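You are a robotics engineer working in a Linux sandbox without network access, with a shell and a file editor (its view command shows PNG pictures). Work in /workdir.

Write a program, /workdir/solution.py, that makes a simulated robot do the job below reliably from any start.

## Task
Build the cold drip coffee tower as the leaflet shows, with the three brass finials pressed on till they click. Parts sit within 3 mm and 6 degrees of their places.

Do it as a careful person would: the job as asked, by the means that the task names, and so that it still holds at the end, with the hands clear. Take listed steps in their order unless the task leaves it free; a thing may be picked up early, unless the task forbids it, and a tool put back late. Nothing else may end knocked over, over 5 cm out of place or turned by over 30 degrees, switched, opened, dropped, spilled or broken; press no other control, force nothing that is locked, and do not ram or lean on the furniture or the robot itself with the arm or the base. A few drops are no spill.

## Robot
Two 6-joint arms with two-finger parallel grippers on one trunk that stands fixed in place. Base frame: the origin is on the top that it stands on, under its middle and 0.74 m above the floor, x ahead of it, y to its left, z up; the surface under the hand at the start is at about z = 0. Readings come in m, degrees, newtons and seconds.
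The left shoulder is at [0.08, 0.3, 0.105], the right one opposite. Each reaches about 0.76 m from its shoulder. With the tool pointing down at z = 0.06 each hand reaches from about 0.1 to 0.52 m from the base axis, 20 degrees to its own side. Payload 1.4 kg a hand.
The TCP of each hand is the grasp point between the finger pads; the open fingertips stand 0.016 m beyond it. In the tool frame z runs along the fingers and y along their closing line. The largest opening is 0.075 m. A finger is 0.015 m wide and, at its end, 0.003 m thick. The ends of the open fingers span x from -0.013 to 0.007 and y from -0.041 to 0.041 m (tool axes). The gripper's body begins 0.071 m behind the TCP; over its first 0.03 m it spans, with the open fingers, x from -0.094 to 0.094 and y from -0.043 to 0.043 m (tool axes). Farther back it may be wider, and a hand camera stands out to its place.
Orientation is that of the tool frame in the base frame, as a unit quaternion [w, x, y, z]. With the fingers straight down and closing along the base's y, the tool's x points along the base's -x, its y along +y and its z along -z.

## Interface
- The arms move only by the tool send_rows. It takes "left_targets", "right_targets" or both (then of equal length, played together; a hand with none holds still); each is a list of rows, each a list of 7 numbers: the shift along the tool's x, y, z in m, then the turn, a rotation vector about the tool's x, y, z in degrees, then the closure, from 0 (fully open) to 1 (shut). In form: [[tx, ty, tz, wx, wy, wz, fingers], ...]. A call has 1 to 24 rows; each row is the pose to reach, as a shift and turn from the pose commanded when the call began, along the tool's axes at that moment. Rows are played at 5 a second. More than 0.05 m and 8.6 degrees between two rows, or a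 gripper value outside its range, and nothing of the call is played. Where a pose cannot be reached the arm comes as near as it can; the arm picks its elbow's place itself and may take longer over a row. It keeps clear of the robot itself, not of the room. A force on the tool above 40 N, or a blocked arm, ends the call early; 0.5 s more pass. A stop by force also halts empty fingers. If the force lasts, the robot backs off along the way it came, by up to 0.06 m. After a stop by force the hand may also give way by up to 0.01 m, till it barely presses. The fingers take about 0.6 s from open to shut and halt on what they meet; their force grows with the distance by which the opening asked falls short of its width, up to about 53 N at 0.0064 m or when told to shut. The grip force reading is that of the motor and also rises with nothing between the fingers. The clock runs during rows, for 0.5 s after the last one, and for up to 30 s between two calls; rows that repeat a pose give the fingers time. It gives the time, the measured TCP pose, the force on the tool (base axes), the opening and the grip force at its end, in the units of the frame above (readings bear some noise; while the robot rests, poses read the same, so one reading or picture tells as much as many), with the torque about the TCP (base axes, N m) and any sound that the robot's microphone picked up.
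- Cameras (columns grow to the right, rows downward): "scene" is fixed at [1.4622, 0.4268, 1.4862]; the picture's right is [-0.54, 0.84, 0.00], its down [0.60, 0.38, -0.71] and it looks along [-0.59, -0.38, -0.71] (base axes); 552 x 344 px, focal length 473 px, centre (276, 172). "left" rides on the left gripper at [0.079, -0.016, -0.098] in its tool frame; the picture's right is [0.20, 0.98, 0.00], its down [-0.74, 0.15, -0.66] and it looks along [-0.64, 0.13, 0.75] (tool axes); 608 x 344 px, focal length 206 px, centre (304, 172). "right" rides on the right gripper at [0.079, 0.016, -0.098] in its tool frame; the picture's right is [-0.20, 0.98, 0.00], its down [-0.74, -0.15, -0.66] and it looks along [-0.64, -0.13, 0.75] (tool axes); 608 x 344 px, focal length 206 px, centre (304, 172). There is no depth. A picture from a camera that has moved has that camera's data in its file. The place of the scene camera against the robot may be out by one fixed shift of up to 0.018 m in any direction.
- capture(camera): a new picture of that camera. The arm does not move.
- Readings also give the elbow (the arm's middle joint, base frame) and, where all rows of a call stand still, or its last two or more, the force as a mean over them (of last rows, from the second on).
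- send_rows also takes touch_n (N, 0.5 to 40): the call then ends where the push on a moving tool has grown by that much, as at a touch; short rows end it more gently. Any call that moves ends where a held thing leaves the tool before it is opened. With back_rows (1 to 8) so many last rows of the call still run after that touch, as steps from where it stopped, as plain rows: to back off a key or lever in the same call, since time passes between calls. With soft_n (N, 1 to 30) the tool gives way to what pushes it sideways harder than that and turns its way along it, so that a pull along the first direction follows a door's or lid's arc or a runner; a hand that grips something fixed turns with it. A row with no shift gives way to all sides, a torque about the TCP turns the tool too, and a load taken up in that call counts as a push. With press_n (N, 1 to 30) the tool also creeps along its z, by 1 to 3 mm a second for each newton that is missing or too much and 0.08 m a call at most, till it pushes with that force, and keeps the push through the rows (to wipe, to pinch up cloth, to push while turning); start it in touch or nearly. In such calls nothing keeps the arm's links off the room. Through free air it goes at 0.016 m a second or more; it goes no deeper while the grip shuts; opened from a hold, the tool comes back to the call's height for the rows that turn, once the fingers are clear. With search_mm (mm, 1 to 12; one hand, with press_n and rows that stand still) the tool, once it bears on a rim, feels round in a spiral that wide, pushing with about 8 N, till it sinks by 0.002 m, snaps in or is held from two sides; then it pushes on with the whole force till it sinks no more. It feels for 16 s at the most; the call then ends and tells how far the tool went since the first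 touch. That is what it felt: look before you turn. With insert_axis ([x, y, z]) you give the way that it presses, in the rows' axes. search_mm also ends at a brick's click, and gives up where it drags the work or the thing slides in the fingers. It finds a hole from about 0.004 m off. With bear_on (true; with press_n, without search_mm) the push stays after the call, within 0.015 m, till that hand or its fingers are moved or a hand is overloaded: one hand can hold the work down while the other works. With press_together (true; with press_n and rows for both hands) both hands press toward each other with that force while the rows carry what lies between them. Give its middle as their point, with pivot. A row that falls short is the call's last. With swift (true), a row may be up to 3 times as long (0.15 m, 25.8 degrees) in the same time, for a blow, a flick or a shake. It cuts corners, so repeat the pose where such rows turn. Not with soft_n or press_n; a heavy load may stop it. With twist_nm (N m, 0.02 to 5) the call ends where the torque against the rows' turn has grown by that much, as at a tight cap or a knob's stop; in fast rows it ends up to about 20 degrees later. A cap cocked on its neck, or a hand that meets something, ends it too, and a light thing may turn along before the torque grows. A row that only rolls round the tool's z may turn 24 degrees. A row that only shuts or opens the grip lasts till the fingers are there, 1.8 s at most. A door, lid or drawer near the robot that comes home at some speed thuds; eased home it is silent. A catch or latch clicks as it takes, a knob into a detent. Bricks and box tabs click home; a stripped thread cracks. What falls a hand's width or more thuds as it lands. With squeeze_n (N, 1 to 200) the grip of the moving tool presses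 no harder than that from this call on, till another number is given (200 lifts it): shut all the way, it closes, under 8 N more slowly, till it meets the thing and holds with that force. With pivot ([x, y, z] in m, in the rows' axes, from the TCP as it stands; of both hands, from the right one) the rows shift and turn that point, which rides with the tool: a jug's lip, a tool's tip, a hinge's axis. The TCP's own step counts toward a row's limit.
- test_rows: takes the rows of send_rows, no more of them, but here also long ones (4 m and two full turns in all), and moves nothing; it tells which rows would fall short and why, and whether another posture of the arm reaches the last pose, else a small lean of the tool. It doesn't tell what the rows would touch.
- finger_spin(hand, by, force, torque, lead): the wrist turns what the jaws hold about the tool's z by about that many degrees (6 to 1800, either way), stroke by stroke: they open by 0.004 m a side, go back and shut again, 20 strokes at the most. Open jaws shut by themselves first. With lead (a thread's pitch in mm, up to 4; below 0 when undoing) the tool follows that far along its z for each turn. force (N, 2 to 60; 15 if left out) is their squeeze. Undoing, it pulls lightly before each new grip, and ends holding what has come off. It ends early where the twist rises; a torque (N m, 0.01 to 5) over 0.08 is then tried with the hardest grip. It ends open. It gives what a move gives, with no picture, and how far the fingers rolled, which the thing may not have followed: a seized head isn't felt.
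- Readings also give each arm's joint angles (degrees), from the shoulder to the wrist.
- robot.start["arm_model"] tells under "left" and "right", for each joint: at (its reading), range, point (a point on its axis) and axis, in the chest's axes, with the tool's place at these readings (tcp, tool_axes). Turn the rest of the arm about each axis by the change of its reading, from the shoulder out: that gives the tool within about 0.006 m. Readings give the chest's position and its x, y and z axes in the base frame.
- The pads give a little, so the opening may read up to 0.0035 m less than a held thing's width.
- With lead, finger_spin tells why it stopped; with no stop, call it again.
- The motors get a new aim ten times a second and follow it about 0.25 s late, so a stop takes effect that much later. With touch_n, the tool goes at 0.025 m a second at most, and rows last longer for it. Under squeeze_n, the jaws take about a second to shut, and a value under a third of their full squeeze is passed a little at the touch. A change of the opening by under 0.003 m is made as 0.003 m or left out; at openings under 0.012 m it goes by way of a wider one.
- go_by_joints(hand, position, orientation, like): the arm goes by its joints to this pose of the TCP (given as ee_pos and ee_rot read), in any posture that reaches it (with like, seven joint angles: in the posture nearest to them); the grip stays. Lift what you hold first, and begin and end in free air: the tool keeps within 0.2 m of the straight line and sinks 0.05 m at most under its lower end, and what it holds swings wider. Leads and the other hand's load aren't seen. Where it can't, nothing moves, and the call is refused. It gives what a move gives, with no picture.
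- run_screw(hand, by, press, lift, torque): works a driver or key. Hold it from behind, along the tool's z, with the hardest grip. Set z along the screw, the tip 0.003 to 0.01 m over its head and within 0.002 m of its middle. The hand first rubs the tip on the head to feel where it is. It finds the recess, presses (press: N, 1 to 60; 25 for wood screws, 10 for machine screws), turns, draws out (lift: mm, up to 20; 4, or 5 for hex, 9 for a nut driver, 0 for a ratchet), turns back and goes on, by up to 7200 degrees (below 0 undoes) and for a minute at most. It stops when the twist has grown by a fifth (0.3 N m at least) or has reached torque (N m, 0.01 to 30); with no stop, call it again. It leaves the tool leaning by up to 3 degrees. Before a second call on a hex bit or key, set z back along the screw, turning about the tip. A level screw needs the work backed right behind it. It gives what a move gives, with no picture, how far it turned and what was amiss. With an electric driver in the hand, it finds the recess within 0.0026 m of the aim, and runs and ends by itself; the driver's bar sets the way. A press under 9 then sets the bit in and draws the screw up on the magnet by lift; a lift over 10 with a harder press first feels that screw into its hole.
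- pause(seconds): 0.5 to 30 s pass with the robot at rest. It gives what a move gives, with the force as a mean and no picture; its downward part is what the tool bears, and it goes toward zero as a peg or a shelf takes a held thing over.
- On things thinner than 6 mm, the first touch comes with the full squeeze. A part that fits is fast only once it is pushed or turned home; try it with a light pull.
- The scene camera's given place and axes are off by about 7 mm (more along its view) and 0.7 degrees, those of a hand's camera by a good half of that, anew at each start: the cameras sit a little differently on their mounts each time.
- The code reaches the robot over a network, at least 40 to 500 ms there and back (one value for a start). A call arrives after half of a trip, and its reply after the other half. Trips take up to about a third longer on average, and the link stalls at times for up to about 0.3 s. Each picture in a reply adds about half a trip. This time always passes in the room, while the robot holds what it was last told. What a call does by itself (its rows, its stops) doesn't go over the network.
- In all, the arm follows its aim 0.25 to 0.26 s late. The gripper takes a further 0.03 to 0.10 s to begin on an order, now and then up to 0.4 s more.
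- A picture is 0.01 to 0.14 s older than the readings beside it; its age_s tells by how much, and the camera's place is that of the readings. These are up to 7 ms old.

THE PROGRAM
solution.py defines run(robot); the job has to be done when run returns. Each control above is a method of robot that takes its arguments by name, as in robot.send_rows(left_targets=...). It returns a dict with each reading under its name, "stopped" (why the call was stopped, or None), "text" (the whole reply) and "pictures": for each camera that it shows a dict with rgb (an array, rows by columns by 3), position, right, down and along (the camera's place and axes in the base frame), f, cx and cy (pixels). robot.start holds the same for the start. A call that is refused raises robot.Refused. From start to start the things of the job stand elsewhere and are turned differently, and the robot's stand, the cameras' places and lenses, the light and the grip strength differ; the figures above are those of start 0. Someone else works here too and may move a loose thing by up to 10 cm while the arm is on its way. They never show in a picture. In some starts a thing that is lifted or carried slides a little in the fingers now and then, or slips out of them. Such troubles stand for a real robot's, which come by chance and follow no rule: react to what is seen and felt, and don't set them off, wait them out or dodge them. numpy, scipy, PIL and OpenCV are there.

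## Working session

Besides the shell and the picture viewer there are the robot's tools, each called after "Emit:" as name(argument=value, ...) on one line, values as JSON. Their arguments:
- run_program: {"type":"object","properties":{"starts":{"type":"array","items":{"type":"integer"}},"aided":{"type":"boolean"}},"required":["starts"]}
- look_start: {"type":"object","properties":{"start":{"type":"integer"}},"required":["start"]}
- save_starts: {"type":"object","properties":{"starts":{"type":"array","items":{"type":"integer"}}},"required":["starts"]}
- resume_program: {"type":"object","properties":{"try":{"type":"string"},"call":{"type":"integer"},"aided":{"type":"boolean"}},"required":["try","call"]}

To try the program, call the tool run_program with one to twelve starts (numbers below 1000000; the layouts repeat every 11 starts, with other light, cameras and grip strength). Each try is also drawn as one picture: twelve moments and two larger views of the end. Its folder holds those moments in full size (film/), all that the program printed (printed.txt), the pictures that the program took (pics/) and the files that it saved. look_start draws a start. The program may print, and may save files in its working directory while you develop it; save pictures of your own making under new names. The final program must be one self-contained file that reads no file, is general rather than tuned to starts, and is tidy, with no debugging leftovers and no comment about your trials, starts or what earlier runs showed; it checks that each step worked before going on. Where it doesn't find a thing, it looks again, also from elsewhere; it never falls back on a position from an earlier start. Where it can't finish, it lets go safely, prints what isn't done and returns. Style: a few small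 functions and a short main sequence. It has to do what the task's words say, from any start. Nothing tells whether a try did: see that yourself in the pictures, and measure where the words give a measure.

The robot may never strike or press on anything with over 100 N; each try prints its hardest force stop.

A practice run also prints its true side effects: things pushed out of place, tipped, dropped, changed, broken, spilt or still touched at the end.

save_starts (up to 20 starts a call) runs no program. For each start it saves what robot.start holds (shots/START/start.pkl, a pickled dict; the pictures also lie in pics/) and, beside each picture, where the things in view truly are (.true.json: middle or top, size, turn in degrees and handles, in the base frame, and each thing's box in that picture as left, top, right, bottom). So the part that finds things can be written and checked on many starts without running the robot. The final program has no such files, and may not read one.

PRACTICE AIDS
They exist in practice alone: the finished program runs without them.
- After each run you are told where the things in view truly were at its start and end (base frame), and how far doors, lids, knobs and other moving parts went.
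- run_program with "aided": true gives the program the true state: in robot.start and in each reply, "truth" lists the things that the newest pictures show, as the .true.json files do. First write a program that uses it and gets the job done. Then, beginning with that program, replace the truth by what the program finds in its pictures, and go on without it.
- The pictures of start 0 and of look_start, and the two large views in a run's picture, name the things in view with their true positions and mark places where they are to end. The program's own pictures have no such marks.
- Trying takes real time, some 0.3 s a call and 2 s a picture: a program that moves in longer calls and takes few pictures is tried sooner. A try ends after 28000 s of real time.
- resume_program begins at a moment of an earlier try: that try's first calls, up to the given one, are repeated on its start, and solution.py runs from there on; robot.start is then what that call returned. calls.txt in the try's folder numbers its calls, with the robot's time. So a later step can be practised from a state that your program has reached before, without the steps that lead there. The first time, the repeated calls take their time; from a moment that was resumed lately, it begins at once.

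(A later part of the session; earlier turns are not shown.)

```bash
cd /workdir; sed -n 200,285p runs/060_start111/say.txt | cut -c1-260; ls runs/060_start111/snap
```

```text
[496 870s 825r] closed 0.0356 [-1.   0.9  0.3  4.3  3.5 -2.3]
[498 872s 827r] lifted 0.0356 0.75 [-0.5 -0.1  0.1 -3.7 -1.9 -9.5]
[503 885s 839r] hover [ nan 0.92 0.75 0.86] [-1.8 -3.1 61.8] 8.0 sd [0.6 0.5 0.3] lag [-0.4 -0.4  0.2 -1.  -0.2 -0.7]
[506 888s 843r] near [0.85 0.86 0.76 0.85] [ 0.1 -0.2 26.4] 0.1 sd [0.4 0.3 0.2] lag [-0.3 -0.1  0.1 -1.   0.4 -0.4]
[509 892s 848r] down [0.72 0.78 0.73 0.83] [ 0.3 -0.4  9.6] 0.2 sd [0.4 0.3 0.2] lag [ 0.2 -0.1 -0.2 -0.7  0.6  0.1]
[512 895s 854r] down [0.76 0.88 0.76 0.92] [ 0.6 -0.2  1. ] 1.1 sd [0.3 0.3 0.2] lag [-0.3  0.4 -0.3 -0.3  0.1 -0.2]
[516 899s 860r] after [0.8  0.93 0.73 0.91] [ 0.3 -0.2 -0.4] 0.4 sd [0.3 0.3 0.2] lag [-0.2  0.1 -0.2  0.  -0.2 -0.1]
[516 899s 860r] STEP finial 1
[518 907s 863r] choose finial [55.      1.0478  0.9354] [ 0.2555 -0.7095  0.022 ] 0
[522 917s 869r] pick [0.91 0.94] [-0.1 -6.2 44.6  3.8  5.7 23.1]
[525 920s 871r] pick [0.91 0.83] [ -0.4   0.9  18.1   2.8   0.6 -10.9]
[527 924s 872r] closed 0.0203 [ 0.4  0.1 -1.1 -4.1 -2.4 -3.9]
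[529 926s 874r] lifted 0.0203 0.84 [ 0.2 -0.3  0.8  5.  12.6 -8.5]
[534 940s 886r] hover [0.79 0.71 0.79 0.81] [ 8.5 -2.6 29.6] 2.8 sd [0.9 0.6 0.3] lag [-0.5  0.2 -0.4 -0.1 -0.8 -0.5]
[539 946s 891r] near [0.85 0.73 0.8  0.69] [-0.5  0.6 12.9] 0.3 sd [0.4 0.2 0.2] lag [-0.5  0.3 -0.7 -0.2 -0.7 -0.4]
[542 949s 896r] down [0.94 0.73 0.76 0.75] [ 0.7 -0.4  1.5] 0.9 sd [0.4 0.2 0.2] lag [-0.1  0.   0.1 -0.3 -0.1  0.1]
[546 954s 901r] after [0.79 1.   0.78 0.84] [ 0.7 -0.8  2. ] 0.9 sd [0.3 0.2 0.2] lag [-0.3  0.3 -0.3  0.1 -0.1 -0.1]
[546 954s 902r] pressing [55.     24.0124  0.7481]
[549 958s 904r] pick [nan  1.] [  1.   -0.8  42.1   2.6  -2.4 -18.6]
[551 961s 906r] pick [ nan 0.75] [-1.  -1.  16.1  6.2 -3.8 23.3]
[554 965s 908r] closed 0.0204 [-1.  -0.2 -1.1  2.3  2.2  2.3]
[555 966s 910r] press 5 [0.5, -1.1, 4.3] [ 259.8 -327.5  303.7] [-21.4 -40.4  97.6  69.8  72.3 -14.5] [-0.3  0.8  0.9  4.3  0.  -0.1]
[556 968s 912r] press 10 [0.0, 0.7, 8.8] [ 257.4 -329.   301.6] [-21.1 -40.1  99.1  75.   73.9 -14.4] [0.4 1.1 2.4 8.8 1.3 0.4]
[557 969s 914r] press 14 [-0.5, 0.8, 11.7] [ 254.6 -329.4  299.6] [-21.5 -39.6 100.   79.5  75.  -14.9] [-0.3  1.8  3.2 12.7  1.5 -0.4]
[558 971s 915r] TEXT heard: snap
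[558 971s 915r] press 17 [-0.3, 0.3, 15.0] [ 251.6 -330.1  297.2] [-21.2 -39.5 100.9  83.1  76.4 -14.6] [ 0.3  1.9  4.1 15.4  2.7  0.4]
[563 979s 923r] STEP finial 2
[565 987s 927r] choose finial [55.      1.0452  0.9471] [ 0.2032 -0.7228  0.0214] 0
[569 996s 934r] pick [0.99 1.  ] [-2.2  1.4 43.5  4.2 19.4 -7.3]
[571 998s 936r] pick [0.89 1.  ] [ 2.2 -0.9 16.7  5.1 -6.8 -1.9]
[574 1002s 937r] closed 0.0203 [-0.3  0.6  0.4 -0.1  0.1  0.4]
[576 1004s 939r] lifted 0.0203 0.77 [-0.6 -0.3  0.1 -9.  -2.9 13.1]
[582 1019s 950r] hover [0.84 0.74 0.88 1.  ] [-1.3  5.4 31.7] 2.2 sd [0.7 0.6 0.2] lag [ 0.   0.2 -0.4 -0.2  0.2  0.2]
[585 1023s 953r] near [0.88 0.77 0.84 0.58] [-0.1  0.  13.3] 0.5 sd [0.3 0.3 0.2] lag [-0.3  0.1 -0.3 -0.6  0.2 -0. ]
[588 1026s 957r] down [0.96 0.74 0.86 0.7 ] [1.1 0.1 1.4] 0.8 sd [0.3 0.3 0.2] lag [-0.5 -0.1  0.3 -0.7 -0.1 -0.2]
[592 1031s 962r] after [0.85 0.73 0.82 0.89] [0.9 0.3 1.5] 0.8 sd [0.2 0.2 0.2] lag [-0.3  0.6 -0.6 -0.1 -0.1 -0.1]
[592 1031s 963r] pressing [50.     31.0327  0.7316]
[595 1036s 965r] pick [nan  1.] [ 0.5 -0.3 40.3  6.8 -6.4 -7. ]
[597 1038s 967r] pick [ nan 0.91] [-3.5  0.2 17.5 11.3  4.   4.5]
[600 1042s 969r] closed 0.0202 [ 1.2 -0.6 -0.1 -0.9  2.9  0.7]
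[601 1044s 972r] press 5 [-0.5, -0.6, 3.3] [ 319.9 -226.2  305.9] [ 20.  -26.3  92.   63.7  93.3   1.1] [-0.   0.8  1.2  4.2  0.4 -0.3]
[602 1046s 974r] press 10 [0.2, 0.5, 8.5] [ 317.8 -224.9  303.7] [ 20.  -25.5  93.3  68.7  92.7   1.4] [-0.4  1.8  2.1  9.  -0.2 -0.3]
[603 1047s 977r] press 14 [0.5, -0.8, 10.3] [ 316.  -222.4  299.8] [ 20.4 -25.   94.7  72.6  92.5   1.9] [-0.8  1.9  3.4 12.2 -0.8 -0.6]
[604 1048s 979r] TEXT heard: snap
[604 1048s 979r] press 17 [0.7, -1.5, 15.1] [ 314.1 -221.6  298.2] [ 21.2 -24.1  95.6  75.8  92.6   2.9] [ 0.1  3.   4.  15.2 -0.1  0.1]
[609 1056s 987r] STEP finial 3
[611 1063s 991r] choose finial [48.      0.8289  0.4483] [ 0.1543 -0.7301  0.0212] 0
[615 1073s 996r] pick [1. 1.] [  0.7   2.   41.7 -11.3  10.6   5. ]
[617 1075s 997r] pick [0.91 1.  ] [ 0.   0.3 17.4  0.1 10.4 -3.6]
[621 1080s 999r] closed 0.0203 [ 0.7  1.1 -0.7  4.9  1.3 -0.9]
[623 1082s 1001r] lifted 0.0203 0.72 [ 0.2  0.3  0.4  7.8 -6.7 -7.8]
[629 1099s 1013r] hover [0.8  0.69 0.72  nan] [ 6.4  1.8 37.5] 0.7 sd [2.4 1.2 0.4] lag [-2.   0.1 -0.1 -0.8 -2.1 -1.5]
[634 1104s 1018r] near [0.85 0.68 0.74 0.5 ] [-3.5 -3.6 14.3] 1.1 sd [0.3 0.3 0.1] lag [-1.6  0.3 -0.3 -0.5 -1.4 -0.6]
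[639 1109s 1023r] near [0.92 0.85 0.72 0.62] [ 0.  -1.8 12.8] 1.1 sd [0.2 0.2 0.1] lag [-1.6  0.3 -0.4 -0.6 -1.1 -0.9]
[644 1114s 1028r] near [0.95 0.59 0.7  0.69] [-0.5 -2.  15.9] 0.6 sd [0.2 0.2 0.1] lag [-1.1  0.2 -0.4 -0.4 -0.9 -0.6]
[647 1118s 1034r] down [0.99 0.6  0.51 0.47] [-1.  -1.5  0.6] 0.8 sd [0.3 0.2 0.1] lag [-1.6  0.3  0.1  0.2 -1.4 -1.2]
[651 1123s 1040r] after [0.87 0.94 0.7  0.81] [ 0.2 -0.1  1.3] 0.4 sd [0.2 0.2 0.1] lag [-2.7  0.4 -0.6 -0.1 -2.4 -1.7]
[651 1123s 1040r] pressing [55.     17.1554  0.1961]
[654 1127s 1043r] pick [ nan 0.72] [ -0.9   1.2  43.4 -13.5  10.5 -21.7]
[656 1130s 1044r] pick [ nan 0.79] [  2.2  -3.1  16.8  -5.  -18.5  14.1]
[660 1135s 1047r] closed 0.0202 [-0.3  1.8  0.1  4.7  0.4 -5.9]
[661 1136s 1049r] press 5 [0.3, -0.4, 4.7] [ 199.7 -226.   305.5] [ 33.4 -46.5  97.4  76.5  92.2  -0.6] [-0.6  0.6  1.1  4.7  1.3 -1.1]
[662 1138s 1051r] press 10 [-0.4, 0.8, 9.7] [ 192.7 -220.5  303.6] [ 34.  -46.2  98.6  82.2  90.8   0.7] [-3.   1.1  2.2  9.8 -0.3 -2.6]
[663 1139s 1054r] TEXT heard: snap
[663 1139s 1054r] press 14 [1.1, 0.7, 14.2] [ 183.2 -212.6  301.4] [ 37.  -46.1  99.6  87.   90.6   4. ] [-3.7  1.5  2.9 14.1 -0.3 -3.4]
[669 1149s 1065r] STEP globe
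[671 1156s 1068r] choose globe [54.      1.1037  0.8688] [0.3982 0.1055 0.    ] 0
[673 1162s 1076r] STOPPED stopped in row 17 (right hand): the arm was blocked; the commanded pose is now the measured one
[673 1162s 1076r] TEXT heard: pop, pop, pop, thud, thud, thud, thud
[673 1162s 1076r] TROUBLE globe stopped in row 17 (right hand): the arm was blocked; the commanded pose is now the measured one 
[676 1166s 1078r] choose globe [54.      1.1037  0.8695] [0.3982 0.1055 0.    ] 0
[678 1168s 1079r] renewed [0.1 0.  0.  0.  0.1 0. ]
[680 1169s 1080r] pick [0.6 0.6] [ 10.2  -9.   28.7 -27.  -20.4  -6.8]
[683 1172s 1082r] pick [0.72 0.72] [ 1.8 -0.1 11.5  2.1 -5.7  4. ]
[685 1175s 1083r] closed 0.0481 [-0.6  2.4  0.9  7.9  6.7 -3. ]
[687 1177s 1085r] lifted 0.0481 0.68 [  0.3  -0.5   0.6  -8.4 -31.   18.9]
[691 1189s 1095r] hover [0.   0.72 0.03 0.54] [ 8.9  2.4 42.8] 1.4 sd [0.9 2.1 1.6] lag [ 0.1 -0.2 -0.2 -1.5 -0.2 -0.1]
[691 1189s 1095r] TROUBLE globe the shelf is not where it was 
[697 1207s 1110r] hover [0.12 0.66 0.04 0.54] [ 5.4 -4.3 40.4] 7.6 sd [2.3 3.3 2. ] lag [-0.4 -0.6  0.4 -2.9 -0.4 -0.4]
[697 1207s 1110r] TROUBLE globe the shelf is not where it was 
[704 1226s 1125r] hover [0.03 0.67 0.05 0.6 ] [11.3 -5.1 46.3] 2.6 sd [3.1 4.  2.2] lag [ 0.6 -0.2 -0.3 -1.5  0.6  0.3]
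[704 1226s 1125r] TROUBLE globe the shelf is not where it was 
[712 1245s 1140r] hover [0.23 0.72 0.07 0.61] [ 0.7 -6.  47.3] 2.9 sd [3.7 4.3 2.5] lag [-0.6 -0.4  0.3 -1.9 -0.4 -0.1]
[712 1245s 1140r] TROUBLE globe the shelf is not where it was 
[719 1262s 1153r] slide? [0.6  0.62 0.55 0.55 0.55 0.51 0.32 0.39] -1.2
[719 1262s 1154r] hover [0.14 0.74 0.14 0.47] [-0.1 -6.2 50.4] 4.1 sd [4.3 4.8 2.6] lag [-0.  -0.3  0.3 -1.8  0.3  0.2]
002_right.pkl
004_right.pkl
006_right.pkl
009_right.pkl
011_right.pkl
013_right.pkl
017_right.pkl
021_left.pkl
023_left.pkl
026_left.pkl
033_right.pkl
035_right.pkl
073_right.pkl
076_right.pkl
078_right.pkl
085_right.pkl
090_right.pkl
091_left.pkl
095_right.pkl
096_left.pkl
100_right.pkl
101_left.pkl
104_right.pkl
105_left.pkl
107_right.pkl
108_left.pkl
111_right.pkl
112_left.pkl
117_right.pkl
119_right.pkl
124_right.pkl
127_right.pkl
128_left.pkl
131_right.pkl
132_left.pkl
136_right.pkl
137_left.pkl
139_right.pkl
140_left.pkl
142_right.pkl
143_left.pkl
145_right.pkl
146_left.pkl
149_right.pkl
150_left.pkl
154_right.pkl
156_right.pkl
160_right.pkl
164_right.pkl
165_left.pkl
168_right.pkl
169_left.pkl
173_right.pkl
174_left.pkl
178_right.pkl
179_left.pkl
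181_right.pkl
182_left.pkl
184_right.pkl
185_left.pkl
188_right.pkl
189_left.pkl
194_right.pkl
197_right.pkl
201_right.pkl
205_right.pkl
206_left.pkl
210_right.pkl
211_left.pkl
214_right.pkl
215_left.pkl
217_right.pkl
218_left.pkl
221_right.pkl
222_left.pkl
227_right.pkl
229_right.pkl
233_right.pkl
236_right.pkl
237_left.pkl
241_right.pkl
242_left.pkl
246_right.pkl
247_left.pkl
249_right.pkl
250_left.pkl
253_right.pkl
254_left.pkl
258_right.pkl
260_right.pkl
264_right.pkl
268_right.pkl
269_left.pkl
273_right.pkl
274_left.pkl
276_right.pkl
277_left.pkl
280_right.pkl
281_left.pkl
285_right.pkl
288_right.pkl
292_right.pkl
296_right.pkl
297_left.pkl
301_right.pkl
302_left.pkl
304_right.pkl
305_left.pkl
307_right.pkl
308_left.pkl
311_right.pkl
312_left.pkl
317_right.pkl
319_right.pkl
324_right.pkl
327_right.pkl
328_left.pkl
331_right.pkl
332_left.pkl
334_right.pkl
335_left.pkl
338_right.pkl
339_left.pkl
343_right.pkl
345_right.pkl
349_right.pkl
353_right.pkl
354_left.pkl
358_right.pkl
359_left.pkl
361_right.pkl
362_left.pkl
364_right.pkl
365_left.pkl
367_right.pkl
368_left.pkl
371_right.pkl
372_left.pkl
377_right.pkl
379_right.pkl
383_right.pkl
387_right.pkl
388_left.pkl
390_right.pkl
391_left.pkl
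393_right.pkl
394_left.pkl
397_right.pkl
398_left.pkl
404_right.pkl
406_right.pkl
411_right.pkl
416_right.pkl
417_left.pkl
419_right.pkl
420_left.pkl
422_right.pkl
423_left.pkl
426_right.pkl
427_left.pkl
433_right.pkl
435_right.pkl
440_right.pkl
444_right.pkl
445_left.pkl
449_right.pkl
450_left.pkl
452_right.pkl
453_left.pkl
456_right.pkl
457_left.pkl
462_right.pkl
464_right.pkl
471_right.pkl
475_right.pkl
476_left.pkl
478_right.pkl
479_left.pkl
481_right.pkl
482_left.pkl
485_right.pkl
486_left.pkl
491_right.pkl
493_right.pkl
498_right.pkl
502_right.pkl
503_left.pkl
505_right.pkl
506_left.pkl
508_right.pkl
509_left.pkl
511_right.pkl
512_left.pkl
515_right.pkl
516_left.pkl
522_right.pkl
525_right.pkl
529_right.pkl
533_right.pkl
534_left.pkl
538_right.pkl
539_left.pkl
541_right.pkl
542_left.pkl
545_right.pkl
546_left.pkl
549_right.pkl
551_right.pkl
569_right.pkl
571_right.pkl
576_right.pkl
581_right.pkl
582_left.pkl
584_right.pkl
585_left.pkl
587_right.pkl
588_left.pkl
591_right.pkl
592_left.pkl
595_right.pkl
597_right.pkl
615_right.pkl
617_right.pkl
623_right.pkl
628_right.pkl
629_left.pkl
633_right.pkl
634_left.pkl
638_right.pkl
639_left.pkl
643_right.pkl
644_left.pkl
646_right.pkl
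647_left.pkl
650_right.pkl
651_left.pkl
654_right.pkl
656_right.pkl
680_right.pkl
683_right.pkl
687_right.pkl
690_right.pkl
691_left.pkl
696_right.pkl
697_left.pkl
703_right.pkl
704_left.pkl
711_right.pkl
712_left.pkl
718_right.pkl
719_left.pkl
725_right.pkl
726_left.pkl
733_right.pkl
734_left.pkl
738_right.pkl
747_right.pkl
step00_28.pkl
step01_112.pkl
step02_150.pkl
step03_189.pkl
step04_222.pkl
step05_254.pkl
step06_281.pkl
step07_312.pkl
step08_339.pkl
step09_372.pkl
step10_398.pkl
step11_427.pkl
step12_457.pkl
step13_486.pkl
step14_516.pkl
step15_563.pkl
step16_609.pkl
step17_669.pkl
```

```bash
cd /workdir; cat src/p5_scene.py src/p6_motion.py
```

```text
# ---------------------------------------------------------------- planning

KEEP_OUT = 0.032  # the arms refuse to come closer than this to the robot's other parts
LEVER = np.array([7, 7, 6, 4, 3, 2]) * MM  # about how far a degree of each joint moves the hand
# What stands on the table, in groups that are sought together; and what stands in the rack, and where.
INVENTORY = [['base', 'shelf', 'shelf'], ['rack', 'leaflet'], ['drip dish', 'funnel', 'filter', 'spreader', 'lid'],
             ['carafe', 'coffee cylinder', 'globe']]
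STOCK = [(kind, shift(x, y, z))
         for kind, y, z in (('dark post', 0, 0.022), ('pale post', 0.05, 0.008), ('finial', -0.05, 0.022))
         for x in (-0.026, 0.024, 0.074)] + [('needle', shift(-0.074, 0, 0.004))]


class Scene:
    def __init__(self, robot):
        self.robot, self.reply, self.belief, self.site = robot, robot.start, Belief(), None
        self.ground = []  # places that are known to be on the table
        self.clicks = self.knocks = self.failures = 0
        self.arms = {hand: Arm(self.belief, hand, robot.start) for hand in MIRROR}
        self.worker = self.arms['right']  # the left arm works only to fetch what this one cannot get at
        self.mast = Mast(self.belief, robot.start['pictures']['scene'])
        self.safe_height = 0.27  # above all that may stand where it is not believed to
        self.things = [Thing(self.belief, kind) for kinds in INVENTORY for kind in kinds]
        rack, = self.every('rack')
        rack.put(self.belief, np.eye(4), np.zeros(6))
        for kind, offset in STOCK:
            self.things.append(Thing(self.belief, kind, offset))
            self.things[-1].put(rack, offset, spread(1.5, 1, 1, 0))
        rack.parent = None

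    def stand_as(self, reply):
        for arm in self.arms.values():
            arm.read(reply)

    def every(self, *kinds):
        return [thing for thing in self.things if thing.kind in kinds]

    def gap(self, thing, poses):
        """How far a thing would keep from all others in a pose, or in each of a stack of them."""
        return np.min([other.shape.distance(carry(inv(other.pose) @ poses, thing.shape.dots)).min(-1)
                       for other in self.things if other.known and other is not thing], axis=0)

    def solids(self):
        """Owner, shape and pose of all that is known to stand in the room."""
        solids = [(thing, thing.shape, thing.pose) for thing in self.things if thing.known]
        for arm in self.arms.values():
            solids += [(arm, shape, pose) for shape, pose in arm.bodies(arm.physical(arm.true_joints))]
            solids += [(arm, STAND, MIRROR[arm.hand]), (arm.fingers, arm.fingers.shape, arm.pose)]
        return solids + [(None, POLE, np.eye(4))]


class Space:
    """The room as one arm meets it. What its tool carries may come as close as it likes to the things touched.

    What rides on a lost thing is avoided where it was last. After repeated failures the ease is scattered,
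    so that another way gets its turn.
    """

    def __init__(self, scene, arm, touched=(), carried=None, expected=()):
        held = [(thing.shape, inv(arm.pose) @ thing.pose) for thing in (arm.fingers, arm.load) if thing]
        astray = [thing for thing in scene.things if not thing.known and thing.parent and thing.root.hints]
        self.arm, self.carried, self.safe_height = arm, carried or held, 0.2 if astray else scene.safe_height
        solids = [solid for solid in scene.solids() if solid[0] not in (arm, arm.fingers, arm.load or arm)]
        solids += [(thing, thing.shape, thing.pose) for thing in astray]
        solids += [(None, shape, pose) for shape, pose in expected]
        self.owners, self.touched, self.scatter = [solid[0] for solid in solids], touched, 0.4 * (scene.failures > 1)
        self.obstacles = [(shape, inv(pose)) for _, shape, pose in solids]
        self.balls = np.array([[*carry(pose, shape.middle[None])[0], shape.radius] for _, shape, pose in solids])
        self.robot = np.array([owner not in scene.things for owner in self.owners])
        self.untouched = np.array([owner not in touched for owner in self.owners])

    def nearest(self, shape, pose, gap, which, more=()):
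        """Lowers the gap, for a stack of poses of a shape, to its distance from some of the obstacles."""
        middle = carry(pose, shape.middle[None])
        near = (norm(middle - self.balls[:, :3], axis=2) < self.balls[:, 3] + shape.radius + gap[:, None]).any(0)
        for solid, into in [*itertools.compress(self.obstacles, near & which), *more]:
            close = solid.box_distance(carry(into, middle)[:, 0]) < shape.radius + np.maximum(gap, 0)
            if close.any():
                dots = carry((into @ pose)[close], shape.dots)
                gap[close] = np.minimum(gap[close], solid.distance(dots, np.maximum(gap[close, None], 1e-6)).min(1))
        return gap

    def gaps(self, joints):
        """For a stack of postures: the gap to the nearest thing (0.03 at most), and that to the table.

        The wrist also keeps away from the shoulder's axis, where the arm would swing round.
        """
        arm, real = self.arm, self.arm.physical(joints)
        bodies = arm.bodies(real, self.carried)
        gap = np.minimum(np.minimum(overhang(real), overhang(joints)) - 0.025, 0.03)
        for shape, pose in arm.bodies(real - arm.true_joints + arm.joints, self.carried):
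            gap = self.nearest(shape, pose, gap + KEEP_OUT, self.robot) - KEEP_OUT
        own = [(STAND, MIRROR[arm.hand]), (bodies[0][0], inv(bodies[0][1]))]
        for number, (shape, pose) in enumerate(bodies):
            avoided = ~self.robot & (self.untouched | (number < len(LINKS)))
            gap = self.nearest(shape, pose, gap, avoided, own * (number > 1))
        return gap, np.min([carry(pose, shape.corners)[..., 2].min(1) for shape, pose in bodies[1:]], axis=0)

    def ease(self, tools):
        """How easily rows of tool frames are reached: 1 or more is ample, below 0 is impossible."""
        joints = self.arm.reach(tools)
        ease = np.fmin(self.arm.headroom(joints).min(-1) / 2.5, (overhang(joints) - 0.02) / 0.06).min(1)
        if (ease > 0).any():
            gap, height = self.gaps(joints[ease > 0].reshape(-1, 6))
            least = np.minimum(gap, np.where(height > 0.001, np.inf, height - 0.001)).reshape(-1, tools.shape[1]).min(1)
            ease[ease > 0] = np.minimum(ease[ease > 0], least / 0.015)
        return (np.minimum(ease, 1) + 0.1 * np.minimum(ease, 2)) * RANDOM.uniform(1 - self.scatter, 1, len(ease))

    def open_view(self, eye, target, spare, unless=()):
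        """Whether nothing but the things named stands between the eye and what lies within spare of the target."""
        line = np.linspace(eye, target + unit(eye - target) * spare, 40)
        near = (norm(line[:, None] - self.balls[:, :3], axis=2) < self.balls[:, 3]).any(0)
        near &= [owner not in unless for owner in self.owners]
        return all(solid.distance(carry(into, line)).min() > 0.004
                   for solid, into in itertools.compress(self.obstacles, near))


def off_centre(cameras, target):
    """How far a point lies from the part of the picture that the fingers leave free; 1 is that part's border."""
    right, down, ahead = np.einsum('ni,nij->jn', unit(target - cameras[:, :3, 3]), cameras[:, :3, :3])
    return np.hypot(right / 0.75, (down + 0.33) / 0.28) + 9 * (ahead < 0)


def between(start, end, step):
    return np.linspace(start, end, 2 + int(norm((end - start) * LEVER) / step))


def route(space, start, goal):
    """Postures to pass through, well clear of things and, away from the ends, above all loose parts."""
    ends = np.array([start, goal])
    (end_gaps, end_heights), end_places = space.gaps(ends), space.arm.frames(ends)[6][:, :2, 3]

    def free_part(line):
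        gap, height = space.gaps(line)
        away = norm((line[:, None] - ends) * LEVER, axis=2)
        aside = norm(space.arm.frames(line)[6][:, None, :2, 3] - end_places, axis=2)
        free = ((gap > np.minimum(0.027 * care, (end_gaps + 0.2 * care * away).min(1) - 0.001))
                & (height > np.minimum(space.safe_height, (end_heights + 0.7 * care * aside).min(1) - 0.003)))
        return line[:len(line) if free.all() else free.argmin()]

    def passable(first, last):
        line = between(first, last, 0.015)
        return len(free_part(line[1::4])) == len(line[1::4]) and len(free_part(line)) == len(line)

    for care in (1, 0.6, 0.3):
        path = [start, goal] if passable(start, goal) else grow_trees(free_part, ends)
        if path:
            break
    else:
        raise Unreachable('no free way for the arm')
    for _ in range(40 * (len(path) > 2)):
        first, last = np.sort(RANDOM.choice(len(path) - 1, 2, replace=len(path) < 3))
        cut = [path[i] + (path[i + 1] - path[i]) * np.clip(RANDOM.uniform(-0.4, 1.4), 0, 1) for i in (first, last)]
        if first < last and passable(*cut):
            path = path[:first + 1] + cut + path[last + 1:]
            path = path[:1] + [joints for before, joints in zip(path, path[1:]) if norm(joints - before) > 1e-6]
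    return path


def grow_trees(free_part, ends):
    """Grows a random tree from each end until the two meet; each node is the path that leads to it."""
    low = np.maximum(ends.min(0) - [35, 50, 60, 40, 25, 25], LIMITS[0] + 8)
    high = np.minimum(ends.max(0) + [35, 15, 25, 30, 25, 25], LIMITS[1] - 5)
    trees = [[[ends[0]]], [[ends[1]]]]
    for attempt in range(250):
        aim = RANDOM.uniform(low, high)
        for side, length in ((attempt % 2, 12), (1 - attempt % 2, None)):
            nearest = min(trees[side], key=lambda path: norm((path[-1] - aim) * LEVER))
            line = between(nearest[-1], aim, 0.015)[1:]
            reached = free_part(line[:length])
            if not len(reached):
                break
            trees[side].append(nearest + [reached[-1]])
            if length is None and len(reached) == len(line):
                return trees[0][-1] + trees[1][-1][-2::-1]
            aim = reached[-1]
    return None


def viewpoint(space, target, distance, slope, across=None, spare=0.05, unless=()):
    """A posture from which the camera sees the target from about that far and at about that slope.

    The line of sight is square to the direction across, if one is given.
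    """
    arm, found = space.arm, []
    low, high = np.array([[-120, -70, 25, -70, 28, -105], [150 if arm.hand == 'right' else 105, 70, 155, 84, 152, 105]])

    def seeing(joints):
        tools = arm.frames(joints)[6]
        cameras = arm.camera_at(tools)
        sight, astray = target - cameras[:, :3, 3], off_centre(cameras, target)
        cost = (2 * abs(np.log(norm(sight, axis=1) / distance)) + astray ** 2
                + abs(np.degrees(np.arcsin(-unit(sight)[:, 2])) - slope) / 25
                + 0.6 * norm((joints - arm.true_joints) * LEVER, axis=1))
        if across is not None:
            cost += 1.5 * (unit(sight[:, :2]) @ unit(across[:2])) ** 2
        usable = (astray < 0.9) & (np.minimum(tools[:, 2, 3], cameras[:, 2, 3] - 0.02) > space.safe_height)
        order = np.argsort(cost)
        order = order[usable[order]]
        for first in range(0, min(len(order), 900), 60):
            some = order[first:first + 60]
            gap, height = space.gaps(joints[some])
            for index in some[(gap >= 0.025) & (height > space.safe_height) & (arm.headroom(joints[some]).min(1) > 1)]:
                if space.open_view(cameras[index, :3, 3], target, spare, unless):
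                    yield joints[index]

    for scatter in (None, 14, 9, 5):
        trials = (RANDOM.choice(found, 4000) + RANDOM.normal(0, scatter, (4000, 6)) if found
                  else RANDOM.uniform(low, high, (30000, 6)))
        found = list(itertools.islice(seeing(np.clip([*found, *trials], low, high)), 12))
    if not found:
        raise Unreachable('no place to look from')
    return found[0]


# ---------------------------------------------------------------- moving

BACKLASH = np.array([0.17, 0.32, 0.36, 0.28, 0.2, 0.18])  # command that friction swallows when a joint reverses
FULL_OPENING = 0.075
PARKED = np.array([-20, -25, 65, 78, 90, 0])


def row_length(joints):
    """The steps between postures, each as a share of the longest row that is used."""
    tools = forward('right', joints)[6]
    spin = np.degrees(Rotation.from_matrix((inv(tools[:-1]) @ tools[1:])[:, :3, :3]).magnitude())
    return np.maximum.reduce([norm(np.diff(tools[:, :3, 3], axis=0), axis=1) / 0.045, spin / 7.5,
                              abs(np.diff(joints, axis=0)).max(1) / 11])


def send(scene, arm, commands):
    """Plays a list of joint commands as rows, and raises if the arm is stopped or cannot follow."""
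    line = np.array([arm.command, *commands])
    line = np.concatenate([np.linspace(start, end, 2 + int(length))[1:]
                           for start, end, length in zip(line, line[1:], row_length(line))])
    for batch in np.split(line, range(24, len(line), 24)):
        twists = map(to_twist, inv(forward(arm.hand, arm.command)[6]) @ forward(arm.hand, batch)[6])
        rows = [[*twist[:3].tolist(), *np.degrees(twist[3:]).tolist(), arm.closure] for twist in twists]
        reply = scene.reply = scene.robot.send_rows(**{arm.hand + '_targets': rows})
        for step in np.diff([arm.command, *batch], axis=0):
            arm.way = np.where(abs(step) > 0.02, np.sign(step), arm.way)
        scene.stand_as(reply)
        halted = reply['stopped'] or 'out of reach' in reply['text'] and 'the arm fell short'
        arm.command = arm.joints if halted else batch[-1]
        scene.clicks += any(sound in str(reply.get('heard')) for sound in ('snap', 'click'))
        scene.knocks += any(cause in str(reply['stopped']) for cause in ('outside', 'force'))
        if arm.load and arm.opening < 0.5 * arm.width:
            arm.load.lose()
            arm.load, halted = None, 'the part has slipped out of the fingers'
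        if halted:
            arm.adrift = True
            raise Trouble(halted)
    return reply


def renew_command(scene, arm):
    """A stop leaves the command only roughly known. This commands the arm outright to where it stands."""
    position, orientation, like = (scene.reply[arm.hand + name] for name in ('_ee_pos', '_ee_rot', '_joint angles'))
    with contextlib.suppress(scene.robot.Refused):
        scene.reply = scene.robot.go_by_joints(hand=arm.hand, position=position, orientation=orientation, like=like)
        arm.command, arm.adrift = arm.joints, False
        scene.stand_as(scene.reply)
        say('renewed', (arm.command - arm.joints).round(1))


def travel(scene, arm, goal):
    """Takes the arm to a posture by a free way, slowly near both ends."""
    if arm.adrift and arm.headroom(arm.true_joints).min() > 4:
        renew_command(scene, arm)
    path = route(Space(scene, arm), arm.true_joints, goal)
    fine = np.concatenate([between(start, end, 0.002)[1:] for start, end in zip(path, path[1:])])
    step = row_length(np.array([path[0], *fine]))
    pace = np.minimum(0.22 + 0.3 * np.minimum(step.cumsum(), step.sum() - step.cumsum()), 0.8)
    rows = np.flatnonzero(np.diff(np.floor((step / pace).cumsum())))
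    lag = arm.command - arm.joints - arm.way * BACKLASH / 2
    arm.loosen(1)
    send(scene, arm, [arm.reading_for(fine[row]) + lag * (1 - row / len(fine)) for row in [*rows, len(fine) - 1]])


def park(scene, arm):
    """Folds the arm up high, turned to where it is clear of things."""
    postures = PARKED + np.outer(np.array([0, -25, 25, -50, 50]) - 40 * (arm.hand == 'right'), np.eye(6)[0])
    travel(scene, arm, postures[Space(scene, arm).gaps(postures)[0].argmax()])


def straight(arm, twist, shares):
    """The postures at these shares of a straight move of the tool, and the longest stride of a joint among them."""
    line = arm.reach(np.array([arm.pose @ from_twist(twist * share) for share in shares]))
    stride = abs(np.diff([arm.true_joints, *line], axis=0)).max()
    if not stride < 25:
        raise Unreachable('out of reach')
    return line, stride


def glide(scene, arm, tool, pace=0.008):
    """Moves the tool straight to a frame near by, allowing for the joints' friction.

    Where the joints have far to turn for it, they get more rows, and time to come to rest.
    """
    twist = to_twist(inv(arm.pose) @ tool)
    count = 1 + int(max(norm(twist[:3]), 0.15 * norm(twist[3:])) / pace)
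    line, stride = straight(arm, twist, np.linspace(0, 1, count + 1)[1:])
    if stride > 3:
        line, _ = straight(arm, twist, [*np.linspace(0, 1, int(count * stride / 1.5) + 1)[1:], 1, 1])
    change = line - arm.true_joints
    reverses = (abs(change[-1]) > 0.12) & (np.sign(change[-1]) != arm.way)
    commands = arm.command + change + reverses * np.sign(change[-1]) * BACKLASH
    return send(scene, arm, np.clip(commands, LIMITS[0] + 0.1, LIMITS[1] - 0.1))


def come_to_rest(scene, arm):
    """Waits while the tool is far from its command, as it can be for a moment when the elbow is nearly straight."""
    for _ in range(3):
        commanded, read = forward(arm.hand, np.array([arm.command, arm.joints]))[6]
        if apart(read, commanded) > 0.006:
            say('resting', round(1000 * apart(read, commanded), 1), (arm.command - arm.joints).round(1))
            send(scene, arm, [arm.command] * 3)


def settle(scene, arm, thing, goal, within, pace=0.008):
    """Glides until the fingers, or what they hold, are believed to stand in the goal frame; returns the rest.

    After a glide that has overshot, the next is shortened in proportion.
    """
    last = np.zeros(3)
    for glides_left in (3, 2, 1, 0):
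        hold = inv(thing.pose) @ arm.pose
        aim = arm.relieved(goal @ hold, goal) @ inv(hold)
        rest, step = apart(thing.pose, aim), (aim - thing.pose)[:3, 3]
        if rest < within or not glides_left:
            return rest
        share = 1 / np.clip(1 - step @ last / (last @ last + MM ** 2), 1, 2.5)
        last, tool = share * step, thing.pose @ from_twist(share * to_twist(inv(thing.pose) @ aim)) @ hold
        if norm(glide(scene, arm, tool, pace)[arm.hand + '_ft_force']) > 20:
            push(scene, arm, goal[:3, 3], np.zeros(3))
            raise Trouble('something is in the way')
        come_to_rest(scene, arm)


def yielding(arm, joints, point, force):
    """How many degrees each soft joint gives as the tool presses on a point with this force."""
    return np.r_[force, np.cross(point, force)] @ joint_twists(arm.hand, arm.frames(joints)) / STIFFNESS


def push(scene, arm, point, force):
    """Sets the command so far beyond the readings that the tool presses on a point with this force."""
    command = np.clip(arm.joints + yielding(arm, arm.true_joints, point, force), LIMITS[0] + 0.1, LIMITS[1] - 0.1)
    return send(scene, arm, np.linspace(arm.command, command, 3 + int(abs(command - arm.command).max() / 2))[1:])


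def set_jaws(scene, arm, opening):
    arm.closure = float(np.clip(1 - opening / FULL_OPENING, 0, 1))
    send(scene, arm, [arm.command] * 2)


def look(scene, arm):
    return View(scene, arm, scene.robot.capture(camera=arm.hand)['pictures'][arm.hand])
```

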